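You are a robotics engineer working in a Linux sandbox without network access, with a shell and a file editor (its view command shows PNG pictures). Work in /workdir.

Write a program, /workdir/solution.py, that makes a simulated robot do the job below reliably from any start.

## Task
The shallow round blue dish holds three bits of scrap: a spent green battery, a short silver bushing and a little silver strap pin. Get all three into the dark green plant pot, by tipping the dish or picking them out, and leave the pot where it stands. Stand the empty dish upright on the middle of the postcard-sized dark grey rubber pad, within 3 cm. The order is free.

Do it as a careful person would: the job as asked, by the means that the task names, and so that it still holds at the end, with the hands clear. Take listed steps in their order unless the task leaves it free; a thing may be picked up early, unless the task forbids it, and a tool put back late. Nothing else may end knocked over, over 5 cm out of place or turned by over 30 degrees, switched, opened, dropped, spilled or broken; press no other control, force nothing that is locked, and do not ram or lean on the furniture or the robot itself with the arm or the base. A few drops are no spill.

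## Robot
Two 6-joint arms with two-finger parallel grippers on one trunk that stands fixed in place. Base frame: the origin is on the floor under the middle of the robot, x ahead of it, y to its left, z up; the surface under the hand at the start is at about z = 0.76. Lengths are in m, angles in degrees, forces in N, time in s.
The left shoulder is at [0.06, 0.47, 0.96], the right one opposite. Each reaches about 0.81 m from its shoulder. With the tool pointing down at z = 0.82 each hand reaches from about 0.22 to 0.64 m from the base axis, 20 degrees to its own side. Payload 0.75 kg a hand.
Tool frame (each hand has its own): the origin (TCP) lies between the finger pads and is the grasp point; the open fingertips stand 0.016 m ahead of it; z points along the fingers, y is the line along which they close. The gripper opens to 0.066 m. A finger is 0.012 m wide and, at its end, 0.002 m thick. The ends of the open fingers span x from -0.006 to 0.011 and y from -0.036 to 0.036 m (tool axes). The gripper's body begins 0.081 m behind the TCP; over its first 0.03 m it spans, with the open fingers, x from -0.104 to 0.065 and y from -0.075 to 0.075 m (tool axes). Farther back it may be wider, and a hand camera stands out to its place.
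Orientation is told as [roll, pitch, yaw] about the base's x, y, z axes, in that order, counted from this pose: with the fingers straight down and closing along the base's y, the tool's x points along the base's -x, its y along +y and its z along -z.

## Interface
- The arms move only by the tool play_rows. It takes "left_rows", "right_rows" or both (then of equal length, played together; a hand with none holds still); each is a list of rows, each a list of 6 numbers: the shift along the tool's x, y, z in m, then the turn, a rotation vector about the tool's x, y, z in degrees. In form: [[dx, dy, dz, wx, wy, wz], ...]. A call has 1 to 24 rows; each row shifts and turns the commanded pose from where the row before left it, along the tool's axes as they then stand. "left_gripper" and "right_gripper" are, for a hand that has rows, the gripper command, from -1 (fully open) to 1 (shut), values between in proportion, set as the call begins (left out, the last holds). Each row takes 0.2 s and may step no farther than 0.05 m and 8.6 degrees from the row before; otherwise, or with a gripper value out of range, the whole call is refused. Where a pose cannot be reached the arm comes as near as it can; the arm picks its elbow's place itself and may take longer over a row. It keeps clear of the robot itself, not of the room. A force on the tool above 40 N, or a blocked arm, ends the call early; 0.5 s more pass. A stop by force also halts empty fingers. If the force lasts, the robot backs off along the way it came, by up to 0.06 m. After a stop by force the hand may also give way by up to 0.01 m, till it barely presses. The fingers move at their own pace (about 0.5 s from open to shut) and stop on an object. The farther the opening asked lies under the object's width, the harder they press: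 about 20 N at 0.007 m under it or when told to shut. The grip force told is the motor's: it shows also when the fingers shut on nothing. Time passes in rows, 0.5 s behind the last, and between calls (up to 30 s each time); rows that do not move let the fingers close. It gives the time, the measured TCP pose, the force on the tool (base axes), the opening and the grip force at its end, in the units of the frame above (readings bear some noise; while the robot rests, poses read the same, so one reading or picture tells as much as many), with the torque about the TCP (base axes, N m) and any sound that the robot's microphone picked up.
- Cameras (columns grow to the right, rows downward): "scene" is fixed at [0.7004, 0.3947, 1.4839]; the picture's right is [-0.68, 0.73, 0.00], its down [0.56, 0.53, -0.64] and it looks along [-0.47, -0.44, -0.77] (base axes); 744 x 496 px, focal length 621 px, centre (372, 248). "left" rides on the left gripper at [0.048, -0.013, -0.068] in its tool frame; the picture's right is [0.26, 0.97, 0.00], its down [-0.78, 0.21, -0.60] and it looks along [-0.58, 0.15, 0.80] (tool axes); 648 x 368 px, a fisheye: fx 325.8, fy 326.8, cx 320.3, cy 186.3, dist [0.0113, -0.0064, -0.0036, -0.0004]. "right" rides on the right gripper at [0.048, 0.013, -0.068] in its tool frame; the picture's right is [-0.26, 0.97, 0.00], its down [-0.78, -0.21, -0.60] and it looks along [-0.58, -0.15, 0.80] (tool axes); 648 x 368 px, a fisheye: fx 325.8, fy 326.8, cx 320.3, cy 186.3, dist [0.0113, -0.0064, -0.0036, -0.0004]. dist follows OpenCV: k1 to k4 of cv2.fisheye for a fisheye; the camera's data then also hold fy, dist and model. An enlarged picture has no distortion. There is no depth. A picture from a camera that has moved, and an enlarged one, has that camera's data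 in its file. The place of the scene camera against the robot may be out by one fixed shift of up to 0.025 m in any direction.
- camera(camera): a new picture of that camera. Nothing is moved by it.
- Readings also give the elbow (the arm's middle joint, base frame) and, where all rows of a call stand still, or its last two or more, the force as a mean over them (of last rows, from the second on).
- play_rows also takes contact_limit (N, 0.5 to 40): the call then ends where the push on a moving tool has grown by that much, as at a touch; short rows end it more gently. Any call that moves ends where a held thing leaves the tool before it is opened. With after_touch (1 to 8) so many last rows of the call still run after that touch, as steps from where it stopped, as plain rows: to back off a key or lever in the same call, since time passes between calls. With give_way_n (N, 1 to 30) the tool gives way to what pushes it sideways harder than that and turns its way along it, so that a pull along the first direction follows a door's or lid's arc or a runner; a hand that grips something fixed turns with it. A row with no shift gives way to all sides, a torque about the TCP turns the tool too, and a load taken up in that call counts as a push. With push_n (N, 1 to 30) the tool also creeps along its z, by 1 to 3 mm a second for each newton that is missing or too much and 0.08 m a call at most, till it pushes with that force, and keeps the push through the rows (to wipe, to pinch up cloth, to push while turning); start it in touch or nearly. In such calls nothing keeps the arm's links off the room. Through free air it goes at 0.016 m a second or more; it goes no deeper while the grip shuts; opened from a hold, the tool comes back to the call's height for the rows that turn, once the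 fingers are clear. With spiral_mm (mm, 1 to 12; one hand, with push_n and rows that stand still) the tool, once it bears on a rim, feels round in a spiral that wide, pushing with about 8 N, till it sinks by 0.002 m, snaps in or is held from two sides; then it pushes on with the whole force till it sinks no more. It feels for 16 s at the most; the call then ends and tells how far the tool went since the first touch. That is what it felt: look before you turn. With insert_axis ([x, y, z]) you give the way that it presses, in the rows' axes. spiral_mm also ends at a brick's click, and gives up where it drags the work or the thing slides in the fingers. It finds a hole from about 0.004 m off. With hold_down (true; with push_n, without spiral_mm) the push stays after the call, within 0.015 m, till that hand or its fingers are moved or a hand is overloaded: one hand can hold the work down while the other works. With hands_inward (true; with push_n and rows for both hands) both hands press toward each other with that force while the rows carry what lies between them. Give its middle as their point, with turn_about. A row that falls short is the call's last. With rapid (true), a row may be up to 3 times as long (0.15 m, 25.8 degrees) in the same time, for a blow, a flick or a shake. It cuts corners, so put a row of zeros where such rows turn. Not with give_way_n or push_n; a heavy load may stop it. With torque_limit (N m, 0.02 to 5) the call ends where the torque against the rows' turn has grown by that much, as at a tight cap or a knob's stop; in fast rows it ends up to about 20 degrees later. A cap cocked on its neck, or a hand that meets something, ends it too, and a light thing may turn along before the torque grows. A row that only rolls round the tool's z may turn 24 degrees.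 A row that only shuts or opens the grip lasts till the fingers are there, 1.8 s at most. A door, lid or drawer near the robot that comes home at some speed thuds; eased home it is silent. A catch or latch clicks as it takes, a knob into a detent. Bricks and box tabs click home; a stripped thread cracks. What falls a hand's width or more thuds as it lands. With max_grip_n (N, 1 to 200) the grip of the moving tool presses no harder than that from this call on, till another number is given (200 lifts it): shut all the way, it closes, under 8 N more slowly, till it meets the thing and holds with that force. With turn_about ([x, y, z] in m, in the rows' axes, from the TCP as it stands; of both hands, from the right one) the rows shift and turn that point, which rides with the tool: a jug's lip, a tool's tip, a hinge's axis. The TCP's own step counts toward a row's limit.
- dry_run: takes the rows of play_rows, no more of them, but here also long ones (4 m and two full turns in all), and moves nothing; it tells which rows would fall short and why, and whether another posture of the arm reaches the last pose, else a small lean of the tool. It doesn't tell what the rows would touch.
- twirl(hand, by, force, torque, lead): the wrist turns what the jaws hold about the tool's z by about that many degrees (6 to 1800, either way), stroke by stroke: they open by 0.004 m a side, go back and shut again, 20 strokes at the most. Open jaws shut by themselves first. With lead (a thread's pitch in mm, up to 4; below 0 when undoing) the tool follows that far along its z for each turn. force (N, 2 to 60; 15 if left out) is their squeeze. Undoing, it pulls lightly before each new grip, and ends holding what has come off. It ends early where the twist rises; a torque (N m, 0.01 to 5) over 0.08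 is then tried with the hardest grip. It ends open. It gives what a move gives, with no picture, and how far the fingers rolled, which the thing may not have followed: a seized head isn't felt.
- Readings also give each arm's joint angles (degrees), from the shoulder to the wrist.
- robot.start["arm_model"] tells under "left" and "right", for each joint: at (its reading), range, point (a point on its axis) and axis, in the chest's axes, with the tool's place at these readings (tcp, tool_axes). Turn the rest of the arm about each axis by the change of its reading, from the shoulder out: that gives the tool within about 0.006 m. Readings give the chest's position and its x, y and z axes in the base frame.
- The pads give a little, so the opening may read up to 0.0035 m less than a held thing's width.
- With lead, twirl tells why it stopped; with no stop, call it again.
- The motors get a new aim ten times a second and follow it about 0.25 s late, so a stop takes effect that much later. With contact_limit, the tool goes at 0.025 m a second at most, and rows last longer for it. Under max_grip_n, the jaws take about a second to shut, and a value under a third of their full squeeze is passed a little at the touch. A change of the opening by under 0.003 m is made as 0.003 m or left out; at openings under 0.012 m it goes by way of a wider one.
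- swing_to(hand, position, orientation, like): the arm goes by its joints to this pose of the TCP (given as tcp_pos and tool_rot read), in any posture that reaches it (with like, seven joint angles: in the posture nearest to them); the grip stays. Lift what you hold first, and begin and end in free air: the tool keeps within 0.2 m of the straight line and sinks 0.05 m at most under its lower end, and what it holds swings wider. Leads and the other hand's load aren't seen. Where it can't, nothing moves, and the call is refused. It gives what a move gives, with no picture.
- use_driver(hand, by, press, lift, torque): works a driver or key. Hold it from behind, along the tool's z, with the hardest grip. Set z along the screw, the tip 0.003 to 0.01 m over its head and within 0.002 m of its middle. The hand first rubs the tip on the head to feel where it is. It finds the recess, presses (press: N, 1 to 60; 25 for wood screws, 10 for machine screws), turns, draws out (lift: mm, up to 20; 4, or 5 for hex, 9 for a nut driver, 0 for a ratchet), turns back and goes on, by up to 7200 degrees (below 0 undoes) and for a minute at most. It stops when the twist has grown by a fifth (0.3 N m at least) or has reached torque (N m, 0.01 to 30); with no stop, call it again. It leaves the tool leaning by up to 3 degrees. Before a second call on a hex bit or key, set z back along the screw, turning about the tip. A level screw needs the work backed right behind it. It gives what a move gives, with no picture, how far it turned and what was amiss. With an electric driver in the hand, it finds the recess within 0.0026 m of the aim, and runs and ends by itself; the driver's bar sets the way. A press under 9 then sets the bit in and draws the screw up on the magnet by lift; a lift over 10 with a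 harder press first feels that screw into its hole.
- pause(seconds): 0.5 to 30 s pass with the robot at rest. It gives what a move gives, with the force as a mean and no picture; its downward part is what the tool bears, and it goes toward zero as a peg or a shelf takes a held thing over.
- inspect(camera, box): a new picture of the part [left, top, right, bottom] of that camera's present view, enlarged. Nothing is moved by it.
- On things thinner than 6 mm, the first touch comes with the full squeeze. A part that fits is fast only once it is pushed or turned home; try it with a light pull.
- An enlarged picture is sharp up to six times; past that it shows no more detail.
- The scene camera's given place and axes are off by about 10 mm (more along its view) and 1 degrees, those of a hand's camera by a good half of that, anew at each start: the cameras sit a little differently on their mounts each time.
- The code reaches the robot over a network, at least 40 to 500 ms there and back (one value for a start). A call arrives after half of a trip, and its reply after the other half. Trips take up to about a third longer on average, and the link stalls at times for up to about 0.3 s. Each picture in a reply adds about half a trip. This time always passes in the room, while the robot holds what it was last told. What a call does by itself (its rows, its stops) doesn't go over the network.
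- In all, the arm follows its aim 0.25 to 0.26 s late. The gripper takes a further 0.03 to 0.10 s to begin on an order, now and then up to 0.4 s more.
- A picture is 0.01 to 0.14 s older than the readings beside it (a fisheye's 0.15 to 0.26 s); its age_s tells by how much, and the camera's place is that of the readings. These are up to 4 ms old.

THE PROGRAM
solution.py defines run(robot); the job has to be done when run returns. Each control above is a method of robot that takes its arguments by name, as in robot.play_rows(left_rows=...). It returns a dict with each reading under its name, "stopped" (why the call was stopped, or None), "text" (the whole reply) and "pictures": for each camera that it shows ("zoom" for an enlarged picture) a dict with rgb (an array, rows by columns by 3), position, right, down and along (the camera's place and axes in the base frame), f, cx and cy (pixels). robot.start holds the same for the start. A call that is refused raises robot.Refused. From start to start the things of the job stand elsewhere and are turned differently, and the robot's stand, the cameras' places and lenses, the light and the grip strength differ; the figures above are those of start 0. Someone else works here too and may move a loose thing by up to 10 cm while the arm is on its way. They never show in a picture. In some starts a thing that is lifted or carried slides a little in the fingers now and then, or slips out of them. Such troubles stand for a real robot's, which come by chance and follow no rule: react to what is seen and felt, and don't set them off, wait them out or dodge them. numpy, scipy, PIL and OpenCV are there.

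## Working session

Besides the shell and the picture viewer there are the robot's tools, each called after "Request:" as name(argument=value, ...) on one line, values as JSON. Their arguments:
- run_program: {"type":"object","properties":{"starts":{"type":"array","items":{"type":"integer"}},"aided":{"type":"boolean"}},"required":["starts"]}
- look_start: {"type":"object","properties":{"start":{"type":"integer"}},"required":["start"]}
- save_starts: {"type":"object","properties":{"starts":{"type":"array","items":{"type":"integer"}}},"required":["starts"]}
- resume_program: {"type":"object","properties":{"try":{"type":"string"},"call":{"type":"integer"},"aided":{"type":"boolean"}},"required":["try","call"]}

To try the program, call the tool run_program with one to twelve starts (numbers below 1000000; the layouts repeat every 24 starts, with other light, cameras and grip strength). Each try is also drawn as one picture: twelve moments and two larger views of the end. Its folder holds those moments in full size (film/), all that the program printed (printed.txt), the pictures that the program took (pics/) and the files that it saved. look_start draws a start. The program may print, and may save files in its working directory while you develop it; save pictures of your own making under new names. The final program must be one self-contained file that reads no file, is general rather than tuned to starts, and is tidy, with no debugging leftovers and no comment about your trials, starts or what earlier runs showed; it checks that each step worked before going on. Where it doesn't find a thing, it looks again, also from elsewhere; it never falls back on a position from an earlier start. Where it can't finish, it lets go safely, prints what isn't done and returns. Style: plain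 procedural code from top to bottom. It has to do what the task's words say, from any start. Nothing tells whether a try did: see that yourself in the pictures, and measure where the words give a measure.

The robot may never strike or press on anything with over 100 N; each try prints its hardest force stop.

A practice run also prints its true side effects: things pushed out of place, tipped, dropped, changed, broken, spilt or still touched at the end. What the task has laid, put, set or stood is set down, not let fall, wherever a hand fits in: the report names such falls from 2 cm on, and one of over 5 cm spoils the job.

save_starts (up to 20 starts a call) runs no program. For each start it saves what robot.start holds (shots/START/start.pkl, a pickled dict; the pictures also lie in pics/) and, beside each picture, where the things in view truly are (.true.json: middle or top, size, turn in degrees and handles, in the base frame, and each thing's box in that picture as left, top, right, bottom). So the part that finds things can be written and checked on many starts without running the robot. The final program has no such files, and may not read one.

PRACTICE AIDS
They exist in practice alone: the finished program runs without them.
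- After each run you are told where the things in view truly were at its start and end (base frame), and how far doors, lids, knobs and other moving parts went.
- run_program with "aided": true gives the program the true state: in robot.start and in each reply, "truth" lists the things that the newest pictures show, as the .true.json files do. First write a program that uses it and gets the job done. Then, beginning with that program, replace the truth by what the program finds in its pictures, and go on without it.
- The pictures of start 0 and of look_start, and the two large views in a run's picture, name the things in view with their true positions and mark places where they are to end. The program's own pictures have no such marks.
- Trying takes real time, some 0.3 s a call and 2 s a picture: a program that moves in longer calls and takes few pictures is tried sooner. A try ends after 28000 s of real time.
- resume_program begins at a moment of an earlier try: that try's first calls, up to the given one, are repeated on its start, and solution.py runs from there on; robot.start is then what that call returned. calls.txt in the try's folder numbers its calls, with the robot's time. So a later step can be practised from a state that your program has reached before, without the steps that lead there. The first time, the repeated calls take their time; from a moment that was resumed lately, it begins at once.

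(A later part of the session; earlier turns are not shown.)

```bash
cd /workdir && cat src/2_vision.py src/3_bits.py
```

```text
# ---------------------------------------------------------------- pictures

def axes_of(pic):
    return np.array([pic["right"], pic["down"], pic["along"]], float)


def project(pic, points):
    """Pixels at which the points show."""
    c = (np.asarray(points, float) - pic["position"]) @ axes_of(pic).T
    if pic.get("model") == "fisheye":
        off_axis = np.hypot(c[..., 0], c[..., 1]) + 1e-12
        angle = np.arctan2(off_axis, c[..., 2])
        scale = angle * np.polyval([*pic["dist"][::-1], 1.0], np.minimum(angle, 1.4) ** 2) / off_axis
    else:
        scale = 1.0 / np.maximum(c[..., 2], 1e-3)
    return np.stack([pic["cx"] + pic["f"] * scale * c[..., 0],
                     pic["cy"] + pic.get("fy", pic["f"]) * scale * c[..., 1]], -1)


def moved_camera(pic, rotation, shift):
    """The same picture with its camera turned about the origin and then shifted."""
    turned = {key: rotation @ pic[key] for key in ("right", "down", "along")}
    return {**pic, **turned, "position": rotation @ pic["position"] + shift}


def prepared(pic):
    """Adds what the finders need: how wood-coloured each pixel is, and which pixels may be used."""
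    rgb = cv2.GaussianBlur(pic["rgb"].astype(np.float32), (0, 0), 0.7)
    warmth = 2 * rgb[..., 0] - rgb[..., 1] - rgb[..., 2]
    usable = np.zeros(warmth.shape, np.float32)
    usable[2:-2, 2:-2] = 1
    return {**pic, "smooth": rgb, "warmth": warmth / max(np.percentile(warmth, 85), 60.0), "usable": usable}


def masked(pic, bodies, margin):
    """The picture without the pixels that the convex bodies (arrays of points) cover, and a margin round them."""
    usable = pic["usable"].copy()
    for points in bodies:
        hull = cv2.convexHull(np.round(project(pic, points)).astype(np.int32))
        cv2.fillConvexPoly(usable, hull, 0)
        cv2.polylines(usable, [hull], True, 0, 2 * margin)
    return {**pic, "usable": usable}


def sample(field, pixels):
    return map_coordinates(field, [pixels[..., 1], pixels[..., 0]], order=1, cval=0.0)


def top_view(pic, zone, z, cell):
    """The picture as it lies on the level plane z: colours, usable cells and each cell's place."""
    x, y = np.meshgrid(np.arange(zone[0], zone[1], cell), np.arange(zone[2], zone[3], cell), indexing="ij")
    places = np.stack([x, y, np.full_like(x, z)], -1)
    pixels = project(pic, places).astype(np.float32)
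    rgb = cv2.remap(pic["smooth"], pixels, None, cv2.INTER_LINEAR)
    return rgb, cv2.remap(pic["usable"], pixels, None, cv2.INTER_LINEAR) > 0.99, places


def likeness(rgb, name):
    """From 0 to 1, how well each colour suits the named thing."""
    r, g, b = rgb[..., 0], rgb[..., 1], rgb[..., 2]
    total = r + g + b + 20
    if name == "dish":
        return ramp((g + b - 2 * r) / total, -0.04, 0.06) * ramp((b - g) / total, -0.09, -0.04) * ramp(total, 70, 120)
    if name == "pot":
        return ramp((g - b) / total, 0.03, 0.08) * ramp((r - g) / total, 0.07, 0.01) * ramp(total, 300, 220)
    if name == "battery":
        return ramp((g - np.maximum(r, b)) / total, 0.05, 0.12)
    return ramp(np.abs(r - b) / total, 0.17, 0.11) * ramp((g - (r + b) / 2) / total, 0.05, 0.025) * ramp(total, 480, 380)


def edges_along(pic, pixels, normals, reach):
    """The strongest step from a thing out to something warmer, within reach of each pixel along its normal.

    Where the picture tells which pixels are the thing's own, steps that begin on them are preferred.
    """
    offsets = np.arange(-reach - 2, reach + 2.01, 0.5)
    line = pixels[:, None] + normals[:, None] * offsets[None, :, None]
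    slope = 10 * gaussian_filter1d(sample(pic["warmth"], line), 2.0, axis=1, order=1)
    slope *= gaussian_filter1d(sample(pic["usable"], line), 2.0, axis=1) > 0.97
    favour = 0.1 + sample(pic["own"], line - 3 * normals[:, None]) if "own" in pic else 1.0
    crest = slope >= np.maximum(np.roll(slope, 1, 1), np.roll(slope, -1, 1))
    row, peak = np.arange(len(line)), np.argmax((slope * favour * (crest + 0.3))[:, 4:-4], axis=1) + 4
    before, at, after = slope[row, peak - 1], slope[row, peak], slope[row, peak + 1]
    between = np.clip(0.5 * (before - after) / np.minimum(before - 2 * at + after, -1e-9), -1, 1)
    return pixels + normals * (offsets[peak] + 0.5 * between)[:, None], at > 0.12


def fit_outline(pic, outline, guess, spread, reach):
    """Fits a model's parameters so that its outline lies on the picture's edges.

    outline(parameters) gives a function from parameters to pixels, and the outward normals there.
    Returns the parameters, the share of the outline that is in view, and the share of that on an edge.
    """
    guess, spread = np.array(guess, float), np.array(spread, float)
    now = guess.copy()
    for window in (reach, reach, max(reach / 2, 4), max(reach / 4, 3), 3):
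        pixels_at, normals = outline(now)
        edges, found = edges_along(pic, pixels_at(now), normals, window)
        for tolerance in (window, window / 2, window / 4, window / 4):
            pixels = pixels_at(now)
            miss = ((edges - pixels) * normals).sum(1)
            slopes = np.stack([((pixels_at(now + 0.01 * step) - pixels) * normals).sum(1) * 100
                               for step in np.diag(spread)], 1)
            weight = found / (1 + (miss / tolerance) ** 2) ** 2 / 4
            pull = slopes.T @ (weight * miss) - (now - guess) / spread
            now += spread * np.linalg.solve(slopes.T @ (weight[:, None] * slopes) + np.eye(len(now)), pull)
    pixels = pixels_at(now)
    in_view = sample(pic["usable"], pixels) > 0.99
    on_edge = found & in_view & (np.abs(((edges - pixels) * normals).sum(1)) < 1.8)
    return now, in_view.mean(), on_edge.sum() / max(in_view.sum(), 1)


def convex_outline(pic, placed):
    """An outline for fit_outline: the convex hull of the points that placed(parameters) gives."""
    def outline(parameters):
        pixels = project(pic, placed(parameters))
        corners = cv2.convexHull(pixels.astype(np.float32), returnPoints=False)[:, 0]
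        following = np.roll(corners, -1)
        sides = pixels[following] - pixels[corners]
        lengths = np.linalg.norm(sides, axis=1) + 1e-9
        along = np.linspace(0, lengths.sum(), 120, endpoint=False)
        side = np.searchsorted(np.cumsum(lengths), along, side="right")
        part = ((along - (np.cumsum(lengths) - lengths)[side]) / lengths[side])[:, None]

        def pixels_at(other):
            points = placed(other)
            return project(pic, points[corners[side]] * (1 - part) + points[following[side]] * part)
        return pixels_at, (sides[:, ::-1] * [1, -1] / lengths[:, None])[side]
    return outline


def best_places(pic, name, zone, z, shapes):
    """Where a patch of the thing's colour has one of the shapes, best first: [(place, index of the shape)]."""
    rgb, usable, places = top_view(pic, zone, z, 0.003)
    colour, usable = (likeness(rgb, name) * usable).astype(np.float32), usable.astype(np.float32)
    scores = []
    for shape in shapes:
        around = cv2.dilate(shape, np.ones((9, 9), np.uint8)) - cv2.dilate(shape, np.ones((3, 3), np.uint8))
        share = []
        for mask, least in ((shape, 0.5), (around, 0.3)):
            kernel = mask.astype(np.float32) / mask.sum()
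            seen = cv2.filter2D(usable, -1, kernel, borderType=cv2.BORDER_CONSTANT)
            share.append(cv2.filter2D(colour, -1, kernel, borderType=cv2.BORDER_CONSTANT) / np.maximum(seen, least))
        scores.append(share[0] - share[1])
    score, which = np.max(scores, 0), np.argmax(scores, 0)
    found = []
    while len(found) < 3 and score.max() > 0.3:
        cell = np.unravel_index(np.argmax(score), score.shape)
        found.append((places[cell], which[cell]))
        score[np.linalg.norm(places - places[cell], axis=-1) < 0.05] = 0
    return found


def shape_cells():
    return np.mgrid[-36:37, -36:37] * 0.003


def on_level(pic, place, z):
    """A place seen by the scene camera, rid of that camera's error along its view."""
    return place - pic["along"] * (place[2] - z) / pic["along"][2]


def find_round(pic, name, near=None):
    """The middle of the dish's or the pot's rim, or None, and how the picture leans against the level.

    A hand may lean by some degrees against its readings, so its picture is set level about the fingertips.
    """
    thing = DISH if name == "dish" else POT
    rings = np.vstack([circle(radius) - depth * UP for radius, depth in thing["rings"]])
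    disc = (np.hypot(*shape_cells()) < thing["rings"][0][0]).astype(np.uint8)
    in_hand = "tip" in pic
    pivot = pic["tip"] if in_hand else np.zeros(3)
    spread = [0.02, 0.02, 0.015, 0.05, 0.05] if in_hand else [0.03, 0.03, 0.03, 1e-6, 1e-6]
    z = TABLE_Z + thing["height"]
    if name == "dish":
        pic = {**pic, "own": likeness(pic["smooth"], name)}

    def lean(v):
        return Rotation.from_rotvec([v[3], v[4], 0.0]).as_matrix()

    outline = convex_outline(pic, lambda v: (rings + v[:3] - pivot) @ lean(v).T + pivot)
    zone = ZONE if near is None else zone_around(near, 0.16)
    guesses = [place for place, _ in best_places(pic, name, zone, z, [disc])] + ([] if near is None else [near])
    best, most = None, 0.0
    for place in guesses:
        reach = 0.013 * pic["f"] / np.linalg.norm(place - pic["position"])
        v, in_view, on_edge = fit_outline(pic, outline, [*place, 0, 0], spread, reach)
        if on_edge > 0.6 and in_view * on_edge > max(most, 0.22):
            best, most = v, in_view * on_edge
            if on_edge > 0.9:
                break
    if best is None:
        return None, np.eye(3)
    return best[:3] if in_hand else on_level(pic, best[:3], z), lean(best)


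def find_pad(pic, dish=None):
    """The middle of the pad in a scene picture, or None. What the dish hides of it is left out."""
    if dish is not None:
        pic = masked(pic, [round_body(dish, "dish", 0.003)], 2)
    x, y = shape_cells()
    turns = np.radians(np.arange(0, 180, 10))
    shapes = [((np.abs(x * np.cos(a) + y * np.sin(a)) < PAD_SIZE[0] / 2)
               & (np.abs(y * np.cos(a) - x * np.sin(a)) < PAD_SIZE[1] / 2)).astype(np.uint8) for a in turns]
    corners = np.array([[a * PAD_SIZE[0] / 2, b * PAD_SIZE[1] / 2, 0.0] for a in (-1, 1) for b in (-1, 1)])
    z = TABLE_Z + PAD_SIZE[2]
    outline = convex_outline(pic, lambda v: corners @ about_z(np.degrees(v[3])).T + v[:3])
    for place, which in best_places(pic, "pad", ZONE, z, shapes):
        reach = 0.012 * pic["f"] / np.linalg.norm(place - pic["position"])
        v, in_view, on_edge = fit_outline(pic, outline, [*place, turns[which]], [0.03, 0.03, 0.03, 0.2], reach)
        if in_view > 0.4 and on_edge > 0.55:
            return on_level(pic, v[:3], z)
    return None


def finger_points(points, opening, side):
    return (points + [0.0, opening / 2, 0.0]) * [1, side, 1]


def fit_mount(pic, opening):
    """By what rotation and shift a hand's camera is off, and the share of the fingers' outline that bears this out.

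    The picture's camera has to be given in tool axes.
    """
    points, ahead, sides = [], [], []
    for side in (-1, 1):
        corners = finger_points(FINGER_OUTLINE, opening, side)
        for first, parts in ((0, np.linspace(0.1, 0.97, 14)), (2, np.linspace(0.2, 0.8, 6)), (3, np.linspace(0.05, 0.7, 12))):
            for part in parts:
                points.append(corners[first] + part * (corners[first + 1] - corners[first]))
                ahead.append(points[-1] + 0.01 * (corners[first + 1] - corners[first]))
                sides.append([-side, side])
    points = np.array(points)
    normals = (project(pic, ahead) - project(pic, points))[:, ::-1] * sides
    normals /= np.linalg.norm(normals, axis=1, keepdims=True)

    shifts = np.mgrid[-9:10, -9:10, -8:9].reshape(3, -1).T * [0.0015, 0.0015, 0.0025] @ axes_of(pic)
    pixels = project(pic, points + shifts[:, None])
    contrast = sample(pic["warmth"], pixels + 4 * normals) - sample(pic["warmth"], pixels - 4 * normals)
    shift = shifts[np.argmax(np.clip(contrast, -0.3, 0.3).mean(1))]

    def pixels_at(v):
        return project(pic, Rotation.from_rotvec(v[3:]).apply(points) + v[:3])

    v, _, on_edge = fit_outline(pic, lambda _: (pixels_at, normals), [*shift, 0, 0, 0], [0.005] * 3 + [0.01] * 3, 8)
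    back = Rotation.from_rotvec(-v[3:]).as_matrix()
    return back, -back @ v[:3], on_edge


def round_body(place, name, margin=0.0):
    """Points whose hull covers the dish or the pot."""
    thing = DISH if name == "dish" else POT
    rim = place + circle(thing["rings"][0][0] + margin, 24)
    return np.vstack([rim, place + circle(FOOT_RADIUS + margin, 24) - thing["height"] * UP])


def round_bit(place):
    return {"place": place, "half": np.zeros(3)}


def blob_of(weight, places):
    """The middle of the weighted cells, the level direction of their length, and their spread along and across it."""
    weight, places = weight[weight > 0], places[weight > 0]
    spread, directions = np.linalg.eigh(np.cov(places[:, :2].T, aweights=weight, bias=True))
    return weight @ places / weight.sum(), np.append(directions[:, 1], 0.0), np.sqrt(np.maximum(spread[::-1], 0))


def smoothed(mask, gap, least):
    """The mask with gaps of up to so many cells filled, and without what is narrower than the least cells."""
    for operation, size in ((cv2.MORPH_CLOSE, gap), (cv2.MORPH_OPEN, least)):
        disc = cv2.getStructuringElement(cv2.MORPH_ELLIPSE, (size, size))
        mask = cv2.morphologyEx(mask.astype(np.float32), operation, disc)
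    return mask


def glitter(rgb, inside):
    """Which cells lie on an edge, and how much the cells around each one hold hard edges of every direction.

    Chrome mirrors the room in small, hard patches, while the sheen on glaze and the grain of wood are soft or run one way.
    """
    dx, dy = np.gradient(np.log(rgb + 0.25 * rgb.mean() + 1), axis=(0, 1))
    steepness = np.sqrt((dx ** 2 + dy ** 2).mean(-1))
    weight = ramp(steepness, 0.04, 0.09) * inside / (steepness ** 2 + 1e-9)
    xx, xy, yy = [cv2.GaussianBlur(weight * (a * b).mean(-1), (0, 0), 8) for a, b in ((dx, dx), (dx, dy), (dy, dy))]
    return ramp(steepness, 0.015, 0.05) * inside, xx + yy - np.hypot(xx - yy, 2 * xy)


def find_bits(pic, spot, radius, least_glitter):
    """The bits within the radius of a spot on a level surface, the surest first.

    Each has its place on the surface and, as a vector, half of what it is longer than wide.
    """
    rgb, usable, places = top_view(pic, zone_around(spot, radius + 0.011), spot[2] + BIT_RADIUS, 0.0005)
    inside, places = usable & (apart(places, spot) < radius), places - BIT_RADIUS * UP
    ground = cv2.medianBlur(rgb.astype(np.uint8), 41).astype(float)
    tints = [colour @ [2.0, -1.0, -1.0] / colour.sum(-1).clip(60) for colour in (rgb, ground)]
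    foreign = np.maximum(ramp(np.abs(rgb - ground).max(-1) / (rgb.mean() + 1), 0.1, 0.3),
                         ramp(np.abs(tints[0] - tints[1]), 0.1, 0.2))
    bits = []

    green = smoothed((likeness(rgb, "battery") > 0.5) & inside, 1, 5)
    if green.sum() > 400:
        middle, direction, _ = blob_of(green, places)
        along, across, _ = np.moveaxis((places - middle) @ about_z(bearing(direction)), -1, 0)
        ends = np.percentile(along[green > 0], [1, 99])
        # Beyond one end of the green sleeve lies the silver cap.
        silver = [(rgb.min(-1) * foreign)[np.hypot(along - end, across) < 0.004].sum() for end in ends + [-0.005, 0.005]]
        shift = ends[0] + BATTERY_LENGTH / 2 if silver[1] > silver[0] else ends[1] - BATTERY_LENGTH / 2
        bits.append({"place": middle + shift * direction, "half": direction * (BATTERY_LENGTH / 2 - BIT_RADIUS)})
        inside &= (np.abs(along - shift) > BATTERY_LENGTH / 2 + 0.004) | (np.abs(across) > BIT_RADIUS + 0.003)

    while len(bits) < BITS:
        edges, score = glitter(rgb, inside)
        if score.max() < least_glitter:
            break
        solid = ramp(smoothed(foreign * smoothed(edges, 21, 1) * inside, 7, 11), 0.4, 0.8) + 1e-6
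        middle = peak = places[np.unravel_index(np.argmax(score), score.shape)]
        for _ in range(3):
            middle, direction, spread = blob_of(solid * (apart(places, middle) < 0.0105), places)
        bits.append({"place": middle, "half": direction * 3 * max(spread[0] - 1.4 * spread[1], 0.0)})
        inside &= (apart(places, middle) > 0.0105) & (apart(places, peak) > 0.005)
    return bits


def find_strays(pic, things, zone, z):
    """The bits that lie in the zone on the bench (at height z), the likeliest first. things tells where dish and pot are.

    Such a bit is green, or greyer than the wood on all sides of it, or far brighter than the pad on all sides of it.
    """
    clear = cv2.erode(top_view(pic, zone, z + BIT_RADIUS, 0.001)[1].astype(np.uint8), np.ones((11, 11), np.uint8))
    bodies, pivot = [], pic.get("tip", np.zeros(3))
    for name, expected in things.items():
        place, lean = find_round(pic, name, expected)
        if place is None or "tip" not in pic:
            bodies.append(round_body(expected, name, 0.015 if "tip" in pic else 0.008))
        else:
            bodies.append((round_body(place, name, 0.001) - pivot) @ lean.T + pivot)
    pic = masked(pic, bodies, 2)
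    rgb, usable, places = top_view(pic, zone, z + BIT_RADIUS, 0.001)
    total = rgb.sum(-1) + 30
    looks = np.dstack([(rgb[..., 2] - rgb[..., 0]) / total, 0.12 * np.log(total)])
    seen = cv2.GaussianBlur(usable.astype(np.float32), (0, 0), 2)
    looks = cv2.GaussianBlur(looks * usable[..., None], (0, 0), 2) / (seen[..., None] + 1e-6)
    lead, sides = np.ones(looks.shape), np.zeros(usable.shape)
    for shift in np.round(circle(14, 16)[:, :2]).astype(int):
        beside = np.roll(usable, shift, (0, 1))
        lead = np.where(beside[..., None], np.minimum(lead, looks - np.roll(looks, shift, (0, 1))), lead)
        sides += beside
    score = np.maximum(lead[..., 0], lead[..., 1] * (looks[..., 0] > -0.2)) * (sides > 8) * (seen > 0.9) * clear
    green = ramp((rgb[..., 1] - rgb[..., [0, 2]].max(-1)) / total, 0.08, 0.14) * usable
    score = np.maximum(score, 0.25 * cv2.GaussianBlur(green, (0, 0), 4))
    strays = []
    while len(strays) < BITS and score.max() > 0.07:
        speck = places[np.unravel_index(np.argmax(score), score.shape)] - BIT_RADIUS * UP
        bits = [bit for bit in find_bits(pic, speck, 0.04, 0.04)
                if apart(bit["place"], speck) < BIT_RADIUS + np.linalg.norm(bit["half"])]
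        strays.append(bits[0] if bits else round_bit(speck))
        score[apart(places, strays[-1]["place"]) < 0.02 + np.linalg.norm(strays[-1]["half"])] = 0
    return strays
```

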